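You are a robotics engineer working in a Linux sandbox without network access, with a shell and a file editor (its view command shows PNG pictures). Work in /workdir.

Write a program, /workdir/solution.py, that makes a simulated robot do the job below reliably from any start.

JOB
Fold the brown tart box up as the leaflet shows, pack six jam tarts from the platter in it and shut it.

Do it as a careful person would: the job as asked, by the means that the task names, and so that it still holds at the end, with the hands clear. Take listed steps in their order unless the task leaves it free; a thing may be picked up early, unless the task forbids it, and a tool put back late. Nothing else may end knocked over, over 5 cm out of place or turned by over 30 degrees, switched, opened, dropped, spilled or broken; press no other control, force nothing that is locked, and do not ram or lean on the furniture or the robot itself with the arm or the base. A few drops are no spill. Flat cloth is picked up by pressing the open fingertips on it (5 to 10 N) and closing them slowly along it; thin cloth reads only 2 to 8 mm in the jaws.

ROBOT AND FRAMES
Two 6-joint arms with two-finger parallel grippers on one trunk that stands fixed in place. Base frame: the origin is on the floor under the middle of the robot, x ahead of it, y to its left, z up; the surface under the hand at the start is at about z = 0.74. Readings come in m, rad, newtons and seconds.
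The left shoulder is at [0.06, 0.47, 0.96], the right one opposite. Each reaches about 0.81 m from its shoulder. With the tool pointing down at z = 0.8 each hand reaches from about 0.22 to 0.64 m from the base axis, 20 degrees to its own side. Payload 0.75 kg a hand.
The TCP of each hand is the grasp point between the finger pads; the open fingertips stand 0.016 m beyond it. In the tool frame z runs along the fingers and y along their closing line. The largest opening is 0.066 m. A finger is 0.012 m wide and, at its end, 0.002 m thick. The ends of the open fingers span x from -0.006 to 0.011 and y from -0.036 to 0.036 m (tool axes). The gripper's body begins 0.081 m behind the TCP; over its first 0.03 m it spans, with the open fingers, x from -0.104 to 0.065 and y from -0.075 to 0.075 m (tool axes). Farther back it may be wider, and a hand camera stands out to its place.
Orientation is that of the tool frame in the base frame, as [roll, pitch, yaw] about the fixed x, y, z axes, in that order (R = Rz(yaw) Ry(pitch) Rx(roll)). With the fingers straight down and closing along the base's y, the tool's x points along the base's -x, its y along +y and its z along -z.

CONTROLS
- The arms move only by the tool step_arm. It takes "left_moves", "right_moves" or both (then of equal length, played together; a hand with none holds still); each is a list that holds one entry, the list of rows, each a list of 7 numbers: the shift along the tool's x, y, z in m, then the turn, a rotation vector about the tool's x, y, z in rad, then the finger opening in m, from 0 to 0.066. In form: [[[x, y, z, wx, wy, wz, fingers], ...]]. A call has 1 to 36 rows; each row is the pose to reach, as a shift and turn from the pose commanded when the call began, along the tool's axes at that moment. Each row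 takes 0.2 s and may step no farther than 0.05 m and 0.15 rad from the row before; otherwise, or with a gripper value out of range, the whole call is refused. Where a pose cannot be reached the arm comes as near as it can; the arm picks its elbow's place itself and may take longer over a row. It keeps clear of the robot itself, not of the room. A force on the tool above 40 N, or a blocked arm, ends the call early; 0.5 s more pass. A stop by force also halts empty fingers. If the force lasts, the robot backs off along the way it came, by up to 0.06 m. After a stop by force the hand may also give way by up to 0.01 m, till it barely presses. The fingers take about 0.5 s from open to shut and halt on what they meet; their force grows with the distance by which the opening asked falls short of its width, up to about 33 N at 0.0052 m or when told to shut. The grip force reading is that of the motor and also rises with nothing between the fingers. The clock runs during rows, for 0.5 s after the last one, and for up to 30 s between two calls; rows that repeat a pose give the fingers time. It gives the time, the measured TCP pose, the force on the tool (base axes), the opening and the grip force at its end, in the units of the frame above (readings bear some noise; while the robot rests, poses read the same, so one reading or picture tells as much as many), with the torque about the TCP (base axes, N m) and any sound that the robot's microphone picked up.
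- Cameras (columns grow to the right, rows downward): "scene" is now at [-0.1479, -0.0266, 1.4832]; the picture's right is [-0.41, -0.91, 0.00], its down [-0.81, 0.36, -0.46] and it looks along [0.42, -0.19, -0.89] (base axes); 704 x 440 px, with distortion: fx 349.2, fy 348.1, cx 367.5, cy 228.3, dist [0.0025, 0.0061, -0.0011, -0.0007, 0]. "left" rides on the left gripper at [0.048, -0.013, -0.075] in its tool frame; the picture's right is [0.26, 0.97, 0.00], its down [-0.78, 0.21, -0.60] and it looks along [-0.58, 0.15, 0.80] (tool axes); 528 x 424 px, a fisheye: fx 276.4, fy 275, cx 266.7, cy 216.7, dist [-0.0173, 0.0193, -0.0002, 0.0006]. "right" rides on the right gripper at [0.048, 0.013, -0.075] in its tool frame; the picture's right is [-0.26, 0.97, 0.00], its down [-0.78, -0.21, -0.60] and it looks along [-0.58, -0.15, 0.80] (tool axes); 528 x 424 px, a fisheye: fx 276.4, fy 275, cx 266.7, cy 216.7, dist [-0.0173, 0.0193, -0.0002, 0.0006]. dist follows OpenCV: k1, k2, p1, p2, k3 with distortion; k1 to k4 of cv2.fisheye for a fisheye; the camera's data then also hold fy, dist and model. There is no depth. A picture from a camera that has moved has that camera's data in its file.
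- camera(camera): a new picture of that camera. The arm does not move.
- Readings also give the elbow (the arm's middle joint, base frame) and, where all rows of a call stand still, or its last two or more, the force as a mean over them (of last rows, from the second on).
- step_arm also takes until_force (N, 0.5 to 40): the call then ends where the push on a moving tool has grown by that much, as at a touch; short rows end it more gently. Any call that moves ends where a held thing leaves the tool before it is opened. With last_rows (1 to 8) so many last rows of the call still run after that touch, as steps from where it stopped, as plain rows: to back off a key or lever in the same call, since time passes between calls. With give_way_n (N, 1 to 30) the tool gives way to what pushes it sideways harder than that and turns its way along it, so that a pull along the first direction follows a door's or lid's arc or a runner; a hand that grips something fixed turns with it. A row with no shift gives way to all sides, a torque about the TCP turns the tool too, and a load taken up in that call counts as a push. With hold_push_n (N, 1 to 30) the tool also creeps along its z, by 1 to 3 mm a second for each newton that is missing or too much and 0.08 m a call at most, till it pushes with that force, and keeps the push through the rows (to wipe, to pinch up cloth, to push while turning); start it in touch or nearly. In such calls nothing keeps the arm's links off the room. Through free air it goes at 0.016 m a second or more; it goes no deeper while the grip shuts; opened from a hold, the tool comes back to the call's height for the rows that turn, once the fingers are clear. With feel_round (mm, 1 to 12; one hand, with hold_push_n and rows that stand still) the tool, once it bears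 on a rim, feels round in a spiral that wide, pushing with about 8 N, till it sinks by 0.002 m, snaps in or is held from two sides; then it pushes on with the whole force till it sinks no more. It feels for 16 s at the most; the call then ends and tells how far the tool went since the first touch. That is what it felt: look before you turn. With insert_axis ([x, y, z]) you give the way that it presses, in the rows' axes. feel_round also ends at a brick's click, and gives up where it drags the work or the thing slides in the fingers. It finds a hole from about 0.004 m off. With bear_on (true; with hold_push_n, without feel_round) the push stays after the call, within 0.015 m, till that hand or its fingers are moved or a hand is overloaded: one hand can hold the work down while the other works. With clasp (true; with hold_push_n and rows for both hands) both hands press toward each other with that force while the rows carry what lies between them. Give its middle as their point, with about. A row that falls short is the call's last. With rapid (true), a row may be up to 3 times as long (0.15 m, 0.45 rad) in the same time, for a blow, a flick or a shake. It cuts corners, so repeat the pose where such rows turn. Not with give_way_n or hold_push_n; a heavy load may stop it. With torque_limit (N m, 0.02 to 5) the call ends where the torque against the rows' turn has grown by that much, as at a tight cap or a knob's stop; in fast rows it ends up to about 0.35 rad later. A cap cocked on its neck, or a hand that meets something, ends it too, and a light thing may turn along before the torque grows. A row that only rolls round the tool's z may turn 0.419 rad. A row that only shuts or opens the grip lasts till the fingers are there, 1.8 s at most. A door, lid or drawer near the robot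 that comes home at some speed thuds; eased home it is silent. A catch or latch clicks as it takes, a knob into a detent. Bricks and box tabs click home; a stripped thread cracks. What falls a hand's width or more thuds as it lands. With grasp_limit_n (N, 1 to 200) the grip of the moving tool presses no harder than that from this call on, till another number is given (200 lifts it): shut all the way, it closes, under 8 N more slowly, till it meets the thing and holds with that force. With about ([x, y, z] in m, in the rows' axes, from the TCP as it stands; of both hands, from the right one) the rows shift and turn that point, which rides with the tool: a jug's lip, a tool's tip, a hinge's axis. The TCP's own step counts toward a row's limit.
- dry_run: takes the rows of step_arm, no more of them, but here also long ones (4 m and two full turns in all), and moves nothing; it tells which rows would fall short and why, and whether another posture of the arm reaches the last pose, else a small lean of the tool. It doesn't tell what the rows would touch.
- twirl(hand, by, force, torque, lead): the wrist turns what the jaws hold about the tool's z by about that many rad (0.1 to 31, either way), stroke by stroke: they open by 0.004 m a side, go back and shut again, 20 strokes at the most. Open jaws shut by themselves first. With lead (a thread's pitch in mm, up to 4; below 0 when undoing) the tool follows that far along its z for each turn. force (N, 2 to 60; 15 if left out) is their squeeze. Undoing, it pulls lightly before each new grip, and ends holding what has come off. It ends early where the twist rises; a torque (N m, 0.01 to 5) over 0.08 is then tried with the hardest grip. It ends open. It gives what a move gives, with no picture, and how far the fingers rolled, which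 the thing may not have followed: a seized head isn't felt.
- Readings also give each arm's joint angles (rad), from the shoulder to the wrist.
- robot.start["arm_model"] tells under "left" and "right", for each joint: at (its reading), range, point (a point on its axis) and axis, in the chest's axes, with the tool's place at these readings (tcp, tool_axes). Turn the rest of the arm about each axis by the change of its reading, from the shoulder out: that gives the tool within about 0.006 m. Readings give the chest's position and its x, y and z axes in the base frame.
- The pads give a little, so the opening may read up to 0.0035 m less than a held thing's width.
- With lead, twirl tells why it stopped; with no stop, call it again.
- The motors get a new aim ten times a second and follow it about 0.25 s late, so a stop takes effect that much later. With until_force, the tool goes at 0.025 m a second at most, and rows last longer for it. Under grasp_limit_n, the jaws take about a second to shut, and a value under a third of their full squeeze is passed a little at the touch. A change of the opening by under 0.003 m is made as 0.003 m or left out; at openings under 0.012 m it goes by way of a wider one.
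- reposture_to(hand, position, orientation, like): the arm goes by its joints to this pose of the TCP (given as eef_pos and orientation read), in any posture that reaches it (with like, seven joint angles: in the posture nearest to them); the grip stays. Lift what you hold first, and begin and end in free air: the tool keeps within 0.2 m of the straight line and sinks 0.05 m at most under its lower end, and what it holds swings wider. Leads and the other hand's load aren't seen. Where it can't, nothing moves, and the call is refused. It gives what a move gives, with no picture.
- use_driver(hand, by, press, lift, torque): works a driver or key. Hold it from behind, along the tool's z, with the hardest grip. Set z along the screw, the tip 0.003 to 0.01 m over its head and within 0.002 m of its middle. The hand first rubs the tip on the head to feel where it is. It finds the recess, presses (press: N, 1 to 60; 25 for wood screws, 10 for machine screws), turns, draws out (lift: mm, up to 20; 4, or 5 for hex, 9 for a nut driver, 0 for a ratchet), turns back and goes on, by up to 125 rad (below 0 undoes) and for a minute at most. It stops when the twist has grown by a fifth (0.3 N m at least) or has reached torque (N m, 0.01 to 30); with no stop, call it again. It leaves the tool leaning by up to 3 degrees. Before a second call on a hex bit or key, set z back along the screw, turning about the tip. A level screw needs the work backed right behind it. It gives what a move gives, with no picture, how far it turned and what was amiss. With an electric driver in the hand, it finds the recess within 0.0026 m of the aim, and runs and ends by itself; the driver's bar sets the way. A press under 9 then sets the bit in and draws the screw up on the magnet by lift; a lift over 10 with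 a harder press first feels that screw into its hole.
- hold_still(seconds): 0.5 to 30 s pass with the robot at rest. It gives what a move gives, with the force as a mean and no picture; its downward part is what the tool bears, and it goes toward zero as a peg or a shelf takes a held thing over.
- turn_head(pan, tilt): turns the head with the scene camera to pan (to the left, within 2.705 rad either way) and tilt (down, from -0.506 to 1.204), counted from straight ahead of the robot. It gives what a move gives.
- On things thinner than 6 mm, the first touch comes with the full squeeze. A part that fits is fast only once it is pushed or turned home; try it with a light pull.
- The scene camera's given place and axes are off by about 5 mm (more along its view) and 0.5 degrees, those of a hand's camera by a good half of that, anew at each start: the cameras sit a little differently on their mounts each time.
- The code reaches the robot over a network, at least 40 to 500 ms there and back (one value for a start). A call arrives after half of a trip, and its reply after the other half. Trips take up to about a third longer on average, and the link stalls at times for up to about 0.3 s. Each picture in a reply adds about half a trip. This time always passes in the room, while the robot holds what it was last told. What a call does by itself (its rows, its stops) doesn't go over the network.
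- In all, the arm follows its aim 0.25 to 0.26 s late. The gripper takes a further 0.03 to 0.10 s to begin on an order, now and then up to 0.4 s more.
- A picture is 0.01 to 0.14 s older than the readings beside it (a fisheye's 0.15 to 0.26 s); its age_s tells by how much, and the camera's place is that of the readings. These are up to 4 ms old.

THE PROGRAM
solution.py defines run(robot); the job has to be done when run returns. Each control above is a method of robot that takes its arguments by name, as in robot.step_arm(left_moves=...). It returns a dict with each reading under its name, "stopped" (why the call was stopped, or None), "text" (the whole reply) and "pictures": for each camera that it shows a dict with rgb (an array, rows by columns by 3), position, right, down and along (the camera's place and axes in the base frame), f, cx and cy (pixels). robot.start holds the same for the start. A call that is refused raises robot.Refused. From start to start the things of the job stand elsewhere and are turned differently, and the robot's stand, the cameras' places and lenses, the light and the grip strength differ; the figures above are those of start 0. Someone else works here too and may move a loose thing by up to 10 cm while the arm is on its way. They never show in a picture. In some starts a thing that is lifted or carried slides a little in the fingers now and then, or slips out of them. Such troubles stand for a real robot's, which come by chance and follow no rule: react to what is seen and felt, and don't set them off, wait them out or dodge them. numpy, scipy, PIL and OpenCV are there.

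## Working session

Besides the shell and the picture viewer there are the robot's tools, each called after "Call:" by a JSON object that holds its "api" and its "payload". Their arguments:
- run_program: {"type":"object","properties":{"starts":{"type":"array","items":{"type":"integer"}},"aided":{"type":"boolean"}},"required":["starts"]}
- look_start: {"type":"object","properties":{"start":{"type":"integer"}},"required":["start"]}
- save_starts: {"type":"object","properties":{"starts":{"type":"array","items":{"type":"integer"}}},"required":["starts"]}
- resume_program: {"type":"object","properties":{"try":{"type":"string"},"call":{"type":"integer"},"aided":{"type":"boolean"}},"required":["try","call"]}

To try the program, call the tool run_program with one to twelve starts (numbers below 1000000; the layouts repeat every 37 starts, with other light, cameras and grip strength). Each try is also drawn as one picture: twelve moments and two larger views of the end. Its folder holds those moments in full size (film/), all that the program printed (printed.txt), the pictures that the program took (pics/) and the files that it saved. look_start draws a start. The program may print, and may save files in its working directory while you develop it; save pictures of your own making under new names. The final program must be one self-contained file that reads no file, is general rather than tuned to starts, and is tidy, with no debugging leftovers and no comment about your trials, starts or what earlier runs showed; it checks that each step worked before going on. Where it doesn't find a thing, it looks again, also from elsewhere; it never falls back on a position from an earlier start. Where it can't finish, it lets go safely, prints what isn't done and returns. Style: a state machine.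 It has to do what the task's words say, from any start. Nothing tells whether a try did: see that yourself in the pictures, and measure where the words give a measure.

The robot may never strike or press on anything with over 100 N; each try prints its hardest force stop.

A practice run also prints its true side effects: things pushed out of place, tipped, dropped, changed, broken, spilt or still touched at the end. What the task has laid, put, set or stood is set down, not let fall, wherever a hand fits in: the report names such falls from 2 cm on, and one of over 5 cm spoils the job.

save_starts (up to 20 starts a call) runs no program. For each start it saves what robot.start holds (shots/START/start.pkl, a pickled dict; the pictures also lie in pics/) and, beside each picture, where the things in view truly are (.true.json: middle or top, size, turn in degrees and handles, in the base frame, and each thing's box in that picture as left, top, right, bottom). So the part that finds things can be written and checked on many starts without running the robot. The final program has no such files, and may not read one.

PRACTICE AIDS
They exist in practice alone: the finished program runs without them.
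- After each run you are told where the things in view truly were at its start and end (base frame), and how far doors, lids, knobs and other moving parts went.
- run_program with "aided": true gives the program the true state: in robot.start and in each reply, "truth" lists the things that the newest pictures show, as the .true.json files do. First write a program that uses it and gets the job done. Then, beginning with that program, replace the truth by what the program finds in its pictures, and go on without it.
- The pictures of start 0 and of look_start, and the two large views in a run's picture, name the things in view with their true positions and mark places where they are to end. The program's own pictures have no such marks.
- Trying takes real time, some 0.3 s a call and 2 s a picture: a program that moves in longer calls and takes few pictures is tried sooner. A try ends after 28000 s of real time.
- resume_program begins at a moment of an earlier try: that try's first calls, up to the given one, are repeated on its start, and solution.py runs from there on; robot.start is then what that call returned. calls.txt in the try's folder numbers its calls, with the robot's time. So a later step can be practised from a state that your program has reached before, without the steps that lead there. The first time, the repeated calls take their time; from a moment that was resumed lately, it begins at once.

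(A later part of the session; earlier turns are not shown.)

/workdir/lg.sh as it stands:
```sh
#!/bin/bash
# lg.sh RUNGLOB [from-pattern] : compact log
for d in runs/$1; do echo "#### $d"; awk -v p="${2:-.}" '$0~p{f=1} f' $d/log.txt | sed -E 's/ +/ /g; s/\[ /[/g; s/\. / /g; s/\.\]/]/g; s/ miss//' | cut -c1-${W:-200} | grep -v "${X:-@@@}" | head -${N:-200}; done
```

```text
truly, at the end (base frame, m): brown tart box middle [0.403, -0.184, 0.741], turned 172.0 degrees; jam tart middle [0.486, 0.114, 0.761], turned 80.0 degrees; brown tart box inside top [0.402, -0.185, 0.743], turned 172.0 degrees; jam tart middle [0.364, 0.115, 0.761], turned 50.0 degrees; jam tart middle [0.422, 0.18, 0.761], turned 67.0 degrees; jam tart middle [0.297, 0.181, 0.761], turned 127.0 degrees; jam tart middle [0.424, 0.058, 0.761], turned 92.0 degrees; jam tart middle [0.36, 0.24, 0.761], turned 90.0 degrees; brown tart box lid flap middle [0.358, -0.513, 0.845], turned to 0.1 degrees (shut 90.0, open 0.0); brown tart box right lid wing middle [0.264, -0.398, 0.8], turned to 1.4 degrees (shut 90.0, open 0.0); brown tart box lid middle [0.372, -0.411, 0.799], turned to -1.4 degrees (shut 90.0, open 0.0); brown tart box left lid wing middle [0.479, -0.428, 0.8], turned to -0.0 degrees (shut 90.0, open 0.0); brown tart box right back ear middle [0.309, -0.271, 0.77], turned to 87.1 degrees (shut 90.0, open 0.0); brown tart box back wall middle [0.386, -0.304, 0.751], turned to 25.2 degrees (shut 90.0, open 0.0); brown tart box left back ear middle [0.469, -0.293, 0.77], turned to 85.8 degrees (shut 90.0, open 0.0); leaflet middle [0.616, -0.401, 0.873], turned -95.0 degrees
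truly, parts that move: brown tart box front wall turns from 90 (shut) to 0 (open) degrees: -0 at the start, -0 to 24 on the way, 14.6 at the end; brown tart box wall top turns from 90 (shut) to 0 (open) degrees: 0 at the start, 0 to 14.1 on the way, 2.7 at the end; brown tart box inner wall turns from 90 (shut) to 0 (open) degrees: 0 at the start, 0 to 88.5 on the way, 56.4 at the end; brown tart box right front ear turns from 90 (shut) to 0 (open) degrees: 0 at the start, -1 to 67.4 on the way, 64.2 at the end; brown tart box right side turns from 90 (shut) to 0 (open) degrees: 0 at the start, -0.1 to 135.2 on the way, 70.7 at the end; brown tart box left front ear turns from 90 (shut) to 0 (open) degrees: 0 at the start, -1.9 to 61.6 on the way, 61.3 at the end; brown tart box left side turns from 90 (shut) to 0 (open) degrees: 0 at the start, -0.1 to 136.5 on the way, 71.2 at the end; brown tart box back wall turns from 90 (shut) to 0 (open) degrees: -0 at the start, -13.8 to 25.2 on the way, 25.2 at the end
Trying again, as there is no room to work on the box.
Trying again, as there is no room to work on the box.
Trying again, as there is no room to work on the box.
Trying again, as there is no room to work on the box.
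Giving up: the front wall is not latched, and nothing after that is done.

start 5: the program ran to its end; ended at 1555 s after 814 calls; force stops 0; side effects: none; picture: runs/151_start5/film.png
truly, at the start (base frame, m): brown tart box middle [0.441, -0.23, 0.741], turned -170.0 degrees; jam tart middle [0.372, 0.073, 0.761], turned -71.0 degrees; brown tart box inside top [0.441, -0.232, 0.743], turned -170.0 degrees; jam tart middle [0.465, 0.156, 0.761], turned -12.0 degrees; jam tart middle [0.288, 0.162, 0.761], turned -46.0 degrees; jam tart middle [0.458, 0.07, 0.761], turned -48.0 degrees; jam tart middle [0.28, 0.08, 0.761], turned -58.0 degrees; jam tart middle [0.372, 0.16, 0.761], turned -88.0 degrees; platter middle [0.373, 0.117, 0.745], turned -92.0 degrees; brown tart box right front ear middle [0.303, -0.127, 0.741], turned to 0.0 degrees (shut 90.0, open 0.0); brown tart box wall top middle [0.416, -0.084, 0.741], turned to 0.0 degrees (shut 90.0, open 0.0); brown tart box front wall middle [0.42, -0.109, 0.741], turned to -0.0 degrees (shut 90.0, open 0.0); brown tart box inner wall middle [0.412, -0.06, 0.741], turned to 0.0 degrees (shut 90.0, open 0.0); brown tart box right side middle [0.324, -0.25, 0.741], turned to 0.0 degrees (shut 90.0, open 0.0); brown tart box left front ear middle [0.536, -0.087, 0.741], turned to 0.0 degrees (shut 90.0, open 0.0); brown tart box left side middle [0.557, -0.211, 0.741], turned to 0.0 degrees (shut 90.0, open 0.0)
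truly, at the end (base frame, m): brown tart box middle [0.412, -0.13, 0.741], turned 176.0 degrees; jam tart middle [0.439, -0.192, 0.754], turned -59.0 degrees; brown tart box inside top [0.412, -0.132, 0.743], turned 176.0 degrees; jam tart middle [0.373, -0.182, 0.754], turned -35.0 degrees; jam tart middle [0.449, -0.13, 0.754], turned -60.0 degrees; jam tart middle [0.377, -0.133, 0.754], turned -38.0 degrees; jam tart middle [0.451, -0.079, 0.754], turned -27.0 degrees; jam tart middle [0.382, -0.08, 0.754], turned -96.0 degrees; brown tart box lid flap middle [0.408, -0.181, 0.94], turned to 71.5 degrees (shut 90.0, open 0.0); brown tart box lid middle [0.404, -0.233, 0.851], turned to 84.1 degrees (shut 90.0, open 0.0); brown tart box right lid wing middle [0.314, -0.21, 0.848], turned to 91.7 degrees (shut 90.0, open 0.0); brown tart box right back ear middle [0.332, -0.217, 0.763], turned to 103.7 degrees (shut 90.0, open 0.0); brown tart box back wall middle [0.403, -0.25, 0.752], turned to 27.7 degrees (shut 90.0, open 0.0)
truly, parts that move: brown tart box right front ear turns from 90 (shut) to 0 (open) degrees: 0 at the start, -0.6 to 91.2 on the way, 89.5 at the end; brown tart box wall top turns from 90 (shut) to 0 (open) degrees: 0 at the start, 0 to 84.4 on the way, 83.8 at the end; brown tart box front wall turns from 90 (shut) to 0 (open) degrees: -0 at the start, -0 to 90.7 on the way, 89.3 at the end; brown tart box inner wall turns from 90 (shut) to 0 (open) degrees: 0 at the start, 0 to 126.5 on the way, 95.2 at the end; brown tart box right side turns from 90 (shut) to 0 (open) degrees: 0 at the start, -0.1 to 134.8 on the way, 88.7 at the end; brown tart box left front ear turns from 90 (shut) to 0 (open) degrees: 0 at the start, -1.5 to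 90.3 on the way, 89.5 at the end; brown tart box left side turns from 90 (shut) to 0 (open) degrees: 0 at the start, -0.1 to 136.1 on the way, 88.8 at the end; brown tart box right lid wing turns from 90 (shut) to 0 (open) degrees: 0 at the start, 0 to 172 on the way, 91.7 at the end
Trying again, as the box isn't where it was.
Giving up: the lid is not shut, and nothing after that is done.

start 15: the program ran to its end; ended at 1282 s after 700 calls; force stops 0; side effects: none; picture: runs/151_start15/film.png
truly, at the start (base frame, m): brown tart box middle [0.397, -0.21, 0.741], turned -179.0 degrees; jam tart middle [0.406, 0.161, 0.761], turned -19.0 degrees; brown tart box inside top [0.397, -0.211, 0.743], turned -179.0 degrees; jam tart middle [0.444, 0.247, 0.761], turned 57.0 degrees; jam tart middle [0.375, 0.084, 0.761], turned 23.0 degrees; jam tart middle [0.522, 0.209, 0.761], turned 21.0 degrees; jam tart middle [0.449, 0.047, 0.761], turned 11.0 degrees; jam tart middle [0.488, 0.13, 0.761], turned -2.0 degrees; brown tart box front wall middle [0.395, -0.086, 0.741], turned to -0.0 degrees (shut 90.0, open 0.0); brown tart box right front ear middle [0.277, -0.086, 0.741], turned to 0.0 degrees (shut 90.0, open 0.0); brown tart box wall top middle [0.395, -0.062, 0.741], turned to 0.0 degrees (shut 90.0, open 0.0); brown tart box inner wall middle [0.395, -0.037, 0.741], turned to 0.0 degrees (shut 90.0, open 0.0); brown tart box right side middle [0.278, -0.211, 0.741], turned to 0.0 degrees (shut 90.0, open 0.0); brown tart box left front ear middle [0.513, -0.083, 0.741], turned to 0.0 degrees (shut 90.0, open 0.0); platter middle [0.447, 0.147, 0.745], turned -23.0 degrees; brown tart box left side middle [0.515, -0.208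, 0.741], turned to 0.0 degrees (shut 90.0, open 0.0)
truly, at the end (base frame, m): brown tart box inside top [0.39, -0.164, 0.743], turned 179.0 degrees; brown tart box back wall middle [0.389, -0.265, 0.763], turned to 87.3 degrees (shut 90.0, open 0.0); brown tart box lid middle [0.39, -0.169, 0.781], turned to 94.7 degrees (shut 90.0, open 0.0); brown tart box right lid wing middle [0.299, -0.166, 0.764], turned to 92.5 degrees (shut 90.0, open 0.0); brown tart box right side middle [0.293, -0.161, 0.763], turned to 89.4 degrees (shut 90.0, open 0.0)
truly, parts that move: brown tart box front wall turns from 90 (shut) to 0 (open) degrees: -0 at the start, -0 to 90.7 on the way, 89.4 at the end; brown tart box right front ear turns from 90 (shut) to 0 (open) degrees: 0 at the start, -0.9 to 90 on the way, 89.5 at the end; brown tart box wall top turns from 90 (shut) to 0 (open) degrees: 0 at the start, 0 to 81.6 on the way, 81.5 at the end; brown tart box inner wall turns from 90 (shut) to 0 (open) degrees: 0 at the start, 0 to 125.4 on the way, 97.6 at the end; brown tart box right side turns from 90 (shut) to 0 (open) degrees: 0 at the start, -0.1 to 135.1 on the way, 89.4 at the end; brown tart box left front ear turns from 90 (shut) to 0 (open) degrees: 0 at the start, -1.4 to 90.1 on the way, 89.5 at the end; brown tart box left side turns from 90 (shut) to 0 (open) degrees: 0 at the start, 0 to 135.7 on the way, 89.4 at the end; brown tart box right lid wing turns from 90 (shut) to 0 (open) degrees: 0 at the start, -0.7 to 172 on the way, 92.5 at the end
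Trying again, as the left hand slid off the inner wall.

start 16: the program ran to its end; ended at 1296 s after 732 calls; force stops 1, the hardest at 43 N; side effects: none; picture: runs/151_start16/film.png
truly, at the start (base frame, m): brown tart box middle [0.334, -0.12, 0.741], turned -170.0 degrees; jam tart middle [0.406, 0.155, 0.761], turned -121.0 degrees; brown tart box inside top [0.334, -0.122, 0.743], turned -170.0 degrees; jam tart middle [0.352, 0.229, 0.761], turned -107.0 degrees; jam tart middle [0.419, 0.277, 0.761], turned -95.0 degrees; jam tart middle [0.53, 0.139, 0.761], turned -61.0 degrees; jam tart middle [0.472, 0.212, 0.761], turned -137.0 degrees; jam tart middle [0.46, 0.088, 0.761], turned -97.0 degrees; platter middle [0.44, 0.183, 0.745], turned -142.0 degrees; brown tart box front wall middle [0.313, 0.001, 0.741], turned to -0.0 degrees (shut 90.0, open 0.0); brown tart box right side middle [0.218, -0.141, 0.741], turned to 0.0 degrees (shut 90.0, open 0.0); brown tart box right front ear middle [0.196, -0.017, 0.741], turned to 0.0 degrees (shut 90.0, open 0.0); brown tart box wall top middle [0.308, 0.026, 0.741], turned to 0.0 degrees (shut 90.0, open 0.0); brown tart box inner wall middle [0.304, 0.05, 0.741], turned to 0.0 degrees (shut 90.0, open 0.0); brown tart box left side middle [0.451, -0.099, 0.741], turned to 0.0 degrees (shut 90.0, open 0.0); brown tart box left front ear middle [0.429, 0.024, 0.741], turned to 0.0 degrees (shut 90.0, open 0.0)
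truly, at the end (base frame, m): brown tart box middle [0.392, -0.16, 0.741], turned 174.0 degrees; brown tart box inside top [0.392, -0.161, 0.743], turned 174.0 degrees; brown tart box back wall middle [0.382, -0.262, 0.763], turned to 87.3 degrees (shut 90.0, open 0.0); brown tart box lid middle [0.391, -0.167, 0.781], turned to 94.7 degrees (shut 90.0, open 0.0); brown tart box right lid wing middle [0.301, -0.155, 0.764], turned to 91.9 degrees (shut 90.0, open 0.0); brown tart box right side middle [0.296, -0.15, 0.763], turned to 89.4 degrees (shut 90.0, open 0.0)
truly, parts that move: brown tart box front wall turns from 90 (shut) to 0 (open) degrees: -0 at the start, -0 to 90.7 on the way, 89.4 at the end; brown tart box right side turns from 90 (shut) to 0 (open) degrees: 0 at the start, -0.1 to 134.9 on the way, 89.4 at the end; brown tart box right front ear turns from 90 (shut) to 0 (open) degrees: 0 at the start, -0.8 to 91.2 on the way, 89.5 at the end; brown tart box wall top turns from 90 (shut) to 0 (open) degrees: 0 at the start, 0 to 80.7 on the way, 80.3 at the end; brown tart box inner wall turns from 90 (shut) to 0 (open) degrees: 0 at the start, 0 to 126.6 on the way, 98.7 at the end; brown tart box left side turns from 90 (shut) to 0 (open) degrees: 0 at the start, -0.1 to 136.3 on the way, 89.4 at the end; brown tart box left front ear turns from 90 (shut) to 0 (open) degrees: 0 at the start, -1.7 to 90.1 on the way, 89.5 at the end; brown tart box back wall turns from 90 (shut) to 0 (open) degrees: -0 at the start, -2.6 to 90.6 on the way, 87.3 at the end
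Trying again, as the right hand was stopped (stopped in row 21 (right hand): the force on the tool passed its limit at 43 N (the readings are from after the stop); the commanded pose is now the measured one).

start 17: the program ran to its end; ended at 400 s after 310 calls; force stops 0; side effects: none; picture: runs/151_start17/film.png
truly, at the start (base frame, m): brown tart box middle [0.438, -0.087, 0.741], turned 179.0 degrees; jam tart middle [0.363, 0.246, 0.761], turned 160.0 degrees; brown tart box inside top [0.438, -0.089, 0.743], turned 179.0 degrees; jam tart middle [0.556, 0.246, 0.761], turned 162.0 degrees; jam tart middle [0.482, 0.208, 0.761], turned 120.0 degrees; jam tart middle [0.524, 0.322, 0.761], turned 150.0 degrees; jam tart middle [0.441, 0.285, 0.761], turned 137.0 degrees; jam tart middle [0.398, 0.167, 0.761], turned -163.0 degrees; brown tart box right side middle [0.32, -0.085, 0.741], turned to 0.0 degrees (shut 90.0, open 0.0); brown tart box right front ear middle [0.322, 0.04, 0.741], turned to 0.0 degrees (shut 90.0, open 0.0); brown tart box front wall middle [0.44, 0.036, 0.741], turned to -0.0 degrees (shut 90.0, open 0.0); brown tart box right back ear middle [0.318, -0.208, 0.741], turned to 0.0 degrees (shut 90.0, open 0.0); brown tart box wall top middle [0.44, 0.061, 0.741], turned to 0.0 degrees (shut 90.0, open 0.0); brown tart box inner wall middle [0.441, 0.086, 0.741], turned to 0.0 degrees (shut 90.0, open 0.0); brown tart box back wall middle [0.436, -0.21, 0.741], turned to -0.0 degrees (shut 90.0, open 0.0); platter middle [0.461, 0.245, 0.745], turned 116.0 degrees
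truly, at the end (base frame, m): brown tart box middle [0.411, -0.208, 0.742], turned 175.0 degrees; jam tart middle [0.363, 0.246, 0.761], turned 160.0 degrees; brown tart box inside top [0.41, -0.21, 0.743], turned 175.0 degrees; jam tart middle [0.556, 0.246, 0.761], turned 162.0 degrees; jam tart middle [0.482, 0.208, 0.761], turned 120.0 degrees; jam tart middle [0.524, 0.322, 0.761], turned 150.0 degrees; jam tart middle [0.441, 0.285, 0.761], turned 137.0 degrees; jam tart middle [0.398, 0.167, 0.761], turned -163.0 degrees; brown tart box right back ear middle [0.299, -0.32, 0.763], turned to 5.7 degrees (shut 90.0, open 0.0); brown tart box right side middle [0.309, -0.198, 0.762], turned to 74.3 degrees (shut 90.0, open 0.0); brown tart box back wall middle [0.399, -0.331, 0.742], turned to -0.1 degrees (shut 90.0, open 0.0); brown tart box right lid wing middle [0.279, -0.441, 0.742], turned to 1.4 degrees (shut 90.0, open 0.0); brown tart box lid middle [0.388, -0.448, 0.741], turned to 0.1 degrees (shut 90.0, open 0.0); brown tart box right front ear middle [0.32, -0.073, 0.762], turned to -0.9 degrees (shut 90.0, open 0.0); brown tart box left back ear middle [0.516, -0.34, 0.75], turned to 19.1 degrees (shut 90.0, open 0.0); brown tart box front wall middle [0.422, -0.085, 0.742], turned to 0.2 degrees (shut 90.0, open 0.0)
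truly, parts that move: brown tart box right side turns from 90 (shut) to 0 (open) degrees: 0 at the start, 0 to 134.7 on the way, 74.3 at the end; brown tart box right front ear turns from 90 (shut) to 0 (open) degrees: 0 at the start, -0.9 to 0 on the way, -0.9 at the end; brown tart box front wall turns from 90 (shut) to 0 (open) degrees: -0 at the start, -0 to 0.2 on the way, 0.2 at the end; brown tart box right back ear turns from 90 (shut) to 0 (open) degrees: 0 at the start, -0.5 to 42 on the way, 5.7 at the end; brown tart box wall top turns from 90 (shut) to 0 (open) degrees: 0 at the start, 0 to 0 on the way, 0 at the end; brown tart box inner wall turns from 90 (shut) to 0 (open) degrees: 0 at the start, 0 to 0 on the way, 0 at the end; brown tart box back wall turns from 90 (shut) to 0 (open) degrees: -0 at the start, -0.4 to 0.5 on the way, -0.1 at the end; brown tart box left side turns from 90 (shut) to 0 (open) degrees: 0 at the start, -0.1 to 1.3 on the way, 1.3 at the end

start 18: the program ran to its end; ended at 1258 s after 716 calls; force stops 0; side effects: none; picture: runs/151_start18/film.png
truly, at the start (base frame, m): brown tart box middle [0.349, -0.063, 0.741], turned 173.0 degrees; jam tart middle [0.428, 0.27, 0.761], turned -22.0 degrees; brown tart box inside top [0.348, -0.065, 0.743], turned 173.0 degrees; jam tart middle [0.425, 0.396, 0.761], turned 38.0 degrees; jam tart middle [0.306, 0.264, 0.761], turned 4.0 degrees; jam tart middle [0.361, 0.327, 0.761], turned -38.0 degrees; jam tart middle [0.486, 0.334, 0.761], turned 2.0 degrees; jam tart middle [0.364, 0.205, 0.761], turned -8.0 degrees; brown tart box right front ear middle [0.248, 0.077, 0.741], turned to 0.0 degrees (shut 90.0, open 0.0); brown tart box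 right side middle [0.232, -0.048, 0.741], turned to 0.0 degrees (shut 90.0, open 0.0); brown tart box front wall middle [0.365, 0.059, 0.741], turned to -0.0 degrees (shut 90.0, open 0.0); brown tart box wall top middle [0.368, 0.084, 0.741], turned to 0.0 degrees (shut 90.0, open 0.0); brown tart box inner wall middle [0.371, 0.108, 0.741], turned to 0.0 degrees (shut 90.0, open 0.0); platter middle [0.395, 0.3, 0.745], turned -43.0 degrees; brown tart box left front ear middle [0.482, 0.046, 0.741], turned to 0.0 degrees (shut 90.0, open 0.0); brown tart box right back ear middle [0.216, -0.169, 0.741], turned to 0.0 degrees (shut 90.0, open 0.0)
truly, at the end (base frame, m): brown tart box inside top [0.396, -0.157, 0.743], turned 179.0 degrees; platter middle [0.395, 0.3, 0.745], turned -43.0 degrees; brown tart box back wall middle [0.394, -0.258, 0.763], turned to 87.2 degrees (shut 90.0, open 0.0); brown tart box lid middle [0.396, -0.163, 0.781], turned to 94.7 degrees (shut 90.0, open 0.0); brown tart box right lid wing middle [0.305, -0.158, 0.764], turned to 91.7 degrees (shut 90.0, open 0.0); brown tart box right side middle [0.3, -0.153, 0.763], turned to 89.4 degrees (shut 90.0, open 0.0)
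truly, parts that move: brown tart box right front ear turns from 90 (shut) to 0 (open) degrees: 0 at the start, 0 to 90 on the way, 89.5 at the end; brown tart box right side turns from 90 (shut) to 0 (open) degrees: 0 at the start, -0.1 to 126.3 on the way, 89.4 at the end; brown tart box front wall turns from 90 (shut) to 0 (open) degrees: -0 at the start, -0 to 90.7 on the way, 89.3 at the end; brown tart box wall top turns from 90 (shut) to 0 (open) degrees: 0 at the start, 0 to 88.4 on the way, 88 at the end; brown tart box inner wall turns from 90 (shut) to 0 (open) degrees: 0 at the start, 0 to 124.7 on the way, 91.3 at the end; brown tart box left front ear turns from 90 (shut) to 0 (open) degrees: 0 at the start, -1.4 to 90 on the way, 89.5 at the end; brown tart box right back ear turns from 90 (shut) to 0 (open) degrees: 0 at the start, 0 to 165.7 on the way, 88.9 at the end; brown tart box left side turns from 90 (shut) to 0 (open) degrees: 0 at the start, -0.1 to 135.9 on the way, 89.4 at the end
Trying again, as a tart isn't where it should be.

start 20: the program ran to its end; ended at 1213 s after 669 calls; force stops 0; side effects: none; picture: runs/151_start20/film.png
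truly, at the start (base frame, m): brown tart box middle [0.408, -0.183, 0.741], turned 149.0 degrees; jam tart middle [0.454, 0.107, 0.761], turned -79.0 degrees; brown tart box inside top [0.407, -0.184, 0.743], turned 149.0 degrees; jam tart middle [0.381, 0.154, 0.761], turned -102.0 degrees; jam tart middle [0.356, 0.273, 0.761], turned -77.0 degrees; jam tart middle [0.306, 0.206, 0.761], turned -89.0 degrees; jam tart middle [0.426, 0.229, 0.761], turned -119.0 degrees; jam tart middle [0.504, 0.177, 0.761], turned -42.0 degrees; platter middle [0.405, 0.191, 0.745], turned -123.0 degrees; brown tart box right side middle [0.306, -0.122, 0.741], turned to 0.0 degrees (shut 90.0, open 0.0); brown tart box right front ear middle [0.37, -0.015, 0.741], turned to 0.0 degrees (shut 90.0, open 0.0); brown tart box right back ear middle [0.244, -0.228, 0.741], turned to 0.0 degrees (shut 90.0, open 0.0); brown tart box front wall middle [0.47, -0.076, 0.741], turned to -0.0 degrees (shut 90.0, open 0.0); brown tart box wall top middle [0.483, -0.055, 0.741], turned to 0.0 degrees (shut 90.0, open 0.0); brown tart box inner wall middle [0.495, -0.034, 0.741], turned to 0.0 degrees (shut 90.0, open 0.0); brown tart box back wall middle [0.345, -0.289, 0.741], turned to -0.0 degrees (shut 90.0, open 0.0)
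truly, at the end (base frame, m): brown tart box inside top [0.401, -0.16, 0.743], turned 179.0 degrees; brown tart box back wall middle [0.4, -0.261, 0.763], turned to 87.2 degrees (shut 90.0, open 0.0); brown tart box lid middle [0.401, -0.166, 0.781], turned to 94.7 degrees (shut 90.0, open 0.0); brown tart box right lid wing middle [0.31, -0.162, 0.764], turned to 92.3 degrees (shut 90.0, open 0.0); platter middle [0.405, 0.191, 0.745], turned -123.0 degrees; brown tart box right side middle [0.304, -0.158, 0.763], turned to 89.4 degrees (shut 90.0, open 0.0)
truly, parts that move: brown tart box right side turns from 90 (shut) to 0 (open) degrees: 0 at the start, -0.1 to 125.3 on the way, 89.4 at the end; brown tart box right front ear turns from 90 (shut) to 0 (open) degrees: 0 at the start, 0 to 90 on the way, 89.5 at the end; brown tart box right back ear turns from 90 (shut) to 0 (open) degrees: 0 at the start, 0 to 168.3 on the way, 88.8 at the end; brown tart box front wall turns from 90 (shut) to 0 (open) degrees: -0 at the start, -0 to 90.7 on the way, 89.4 at the end; brown tart box wall top turns from 90 (shut) to 0 (open) degrees: 0 at the start, 0 to 81.2 on the way, 81.1 at the end; brown tart box inner wall turns from 90 (shut) to 0 (open) degrees: 0 at the start, 0 to 128.7 on the way, 98 at the end; brown tart box back wall turns from 90 (shut) to 0 (open) degrees: -0 at the start, -2.5 to 90.6 on the way, 87.2 at the end; brown tart box right lid wing turns from 90 (shut) to 0 (open) degrees: 0 at the start, -0.7 to 172 on the way, 92.3 at the end
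Trying again, as the left hand slid off the inner wall.

start 21: the program ran to its end; ended at 1289 s after 653 calls; force stops 0; side effects: none; picture: runs/151_start21/film.png
truly, at the start (base frame, m): brown tart box middle [0.304, -0.181, 0.741], turned -175.0 degrees; jam tart middle [0.447, 0.192, 0.761], turned 81.0 degrees; brown tart box inside top [0.304, -0.183, 0.743], turned -175.0 degrees; jam tart middle [0.525, 0.143, 0.761], turned 95.0 degrees; jam tart middle [0.48, 0.074, 0.761], turned 106.0 degrees; jam tart middle [0.326, 0.161, 0.761], turned 141.0 degrees; jam tart middle [0.372, 0.234, 0.761], turned 104.0 degrees; jam tart middle [0.407, 0.114, 0.761], turned 64.0 degrees; platter middle [0.426, 0.153, 0.745], turned 60.0 degrees; brown tart box front wall middle [0.293, -0.059, 0.741], turned to -0.0 degrees (shut 90.0, open 0.0); brown tart box wall top middle [0.291, -0.034, 0.741], turned to 0.0 degrees (shut 90.0, open 0.0); brown tart box inner wall middle [0.289, -0.009, 0.741], turned to 0.0 degrees (shut 90.0, open 0.0); brown tart box right front ear middle [0.175, -0.067, 0.741], turned to 0.0 degrees (shut 90.0, open 0.0); brown tart box left front ear middle [0.41, -0.046, 0.741], turned to 0.0 degrees (shut 90.0, open 0.0); brown tart box right side middle [0.186, -0.192, 0.741], turned to 0.0 degrees (shut 90.0, open 0.0); brown tart box left side middle [0.421, -0.171, 0.741], turned to 0.0 degrees (shut 90.0, open 0.0)
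truly, at the end (base frame, m): brown tart box inside top [0.395, -0.155, 0.743], turned -180.0 degrees; brown tart box back wall middle [0.395, -0.256, 0.763], turned to 87.3 degrees (shut 90.0, open 0.0); brown tart box lid middle [0.395, -0.16, 0.781], turned to 94.7 degrees (shut 90.0, open 0.0); brown tart box right lid wing middle [0.304, -0.158, 0.764], turned to 92.8 degrees (shut 90.0, open 0.0); brown tart box right side middle [0.298, -0.154, 0.763], turned to 89.4 degrees (shut 90.0, open 0.0)
truly, parts that move: brown tart box front wall turns from 90 (shut) to 0 (open) degrees: -0 at the start, -0 to 90.7 on the way, 89.4 at the end; brown tart box wall top turns from 90 (shut) to 0 (open) degrees: 0 at the start, 0 to 81.1 on the way, 80.9 at the end; brown tart box inner wall turns from 90 (shut) to 0 (open) degrees: 0 at the start, 0 to 127.1 on the way, 98.1 at the end; brown tart box right front ear turns from 90 (shut) to 0 (open) degrees: 0 at the start, -0.4 to 90.1 on the way, 89.5 at the end; brown tart box left front ear turns from 90 (shut) to 0 (open) degrees: 0 at the start, -0.7 to 90 on the way, 89.5 at the end; brown tart box right side turns from 90 (shut) to 0 (open) degrees: 0 at the start, -0.1 to 134.6 on the way, 89.4 at the end; brown tart box left side turns from 90 (shut) to 0 (open) degrees: 0 at the start, -0.1 to 134.6 on the way, 89.4 at the end; brown tart box back wall turns from 90 (shut) to 0 (open) degrees: -0 at the start, -2.5 to 90.6 on the way, 87.3 at the end

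start 22: the program ran to its end; ended at 1389 s after 778 calls; force stops 0; side effects: none; picture: runs/151_start22/film.png
truly, at the start (base frame, m): brown tart box middle [0.427, -0.218, 0.741], turned -175.0 degrees; jam tart middle [0.397, 0.181, 0.761], turned -56.0 degrees; brown tart box inside top [0.427, -0.22, 0.743], turned -175.0 degrees; jam tart middle [0.548, 0.06, 0.761], turned -58.0 degrees; jam tart middle [0.463, 0.078, 0.761], turned -82.0 degrees; jam tart middle [0.57, 0.144, 0.761], turned -22.0 degrees; jam tart middle [0.374, 0.101, 0.761], turned -68.0 degrees; jam tart middle [0.479, 0.164, 0.761], turned -98.0 degrees; brown tart box front wall middle [0.416, -0.096, 0.741], turned to -0.0 degrees (shut 90.0, open 0.0); brown tart box right side middle [0.31, -0.229, 0.741], turned to 0.0 degrees (shut 90.0, open 0.0); brown tart box right front ear middle [0.298, -0.105, 0.741], turned to 0.0 degrees (shut 90.0, open 0.0); brown tart box wall top middle [0.413, -0.071, 0.741], turned to 0.0 degrees (shut 90.0, open 0.0); brown tart box inner wall middle [0.411, -0.046, 0.741], turned to 0.0 degrees (shut 90.0, open 0.0); platter middle [0.472, 0.122, 0.745], turned -103.0 degrees; brown tart box left side middle [0.545, -0.207, 0.741], turned to 0.0 degrees (shut 90.0, open 0.0); brown tart box left front ear middle [0.533, -0.082, 0.741], turned to 0.0 degrees (shut 90.0, open 0.0)
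truly, at the end (base frame, m): brown tart box inside top [0.395, -0.161, 0.743], turned 180.0 degrees; brown tart box back wall middle [0.394, -0.262, 0.763], turned to 87.3 degrees (shut 90.0, open 0.0); brown tart box lid middle [0.395, -0.167, 0.781], turned to 94.7 degrees (shut 90.0, open 0.0); brown tart box right lid wing middle [0.304, -0.164, 0.764], turned to 94.9 degrees (shut 90.0, open 0.0); brown tart box right side middle [0.298, -0.159, 0.763], turned to 89.4 degrees (shut 90.0, open 0.0)
truly, parts that move: brown tart box front wall turns from 90 (shut) to 0 (open) degrees: -0 at the start, -0 to 90.7 on the way, 89.4 at the end; brown tart box right side turns from 90 (shut) to 0 (open) degrees: 0 at the start, 0 to 134.4 on the way, 89.4 at the end; brown tart box right front ear turns from 90 (shut) to 0 (open) degrees: 0 at the start, -0.3 to 90 on the way, 89.5 at the end; brown tart box wall top turns from 90 (shut) to 0 (open) degrees: 0 at the start, -0.1 to 80.8 on the way, 80.7 at the end; brown tart box inner wall turns from 90 (shut) to 0 (open) degrees: 0 at the start, 0 to 126.2 on the way, 98.3 at the end; brown tart box left side turns from 90 (shut) to 0 (open) degrees: 0 at the start, -0.1 to 135.8 on the way, 89.4 at the end; brown tart box left front ear turns from 90 (shut) to 0 (open) degrees: 0 at the start, -1.3 to 90 on the way, 89.5 at the end; brown tart box back wall turns from 90 (shut) to 0 (open) degrees: -0 at the start, -2.4 to 90.6 on the way, 87.3 at the end
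Trying again, as the left hand slid off the inner wall.
Trying again, as the left hand slid off the inner wall.
```

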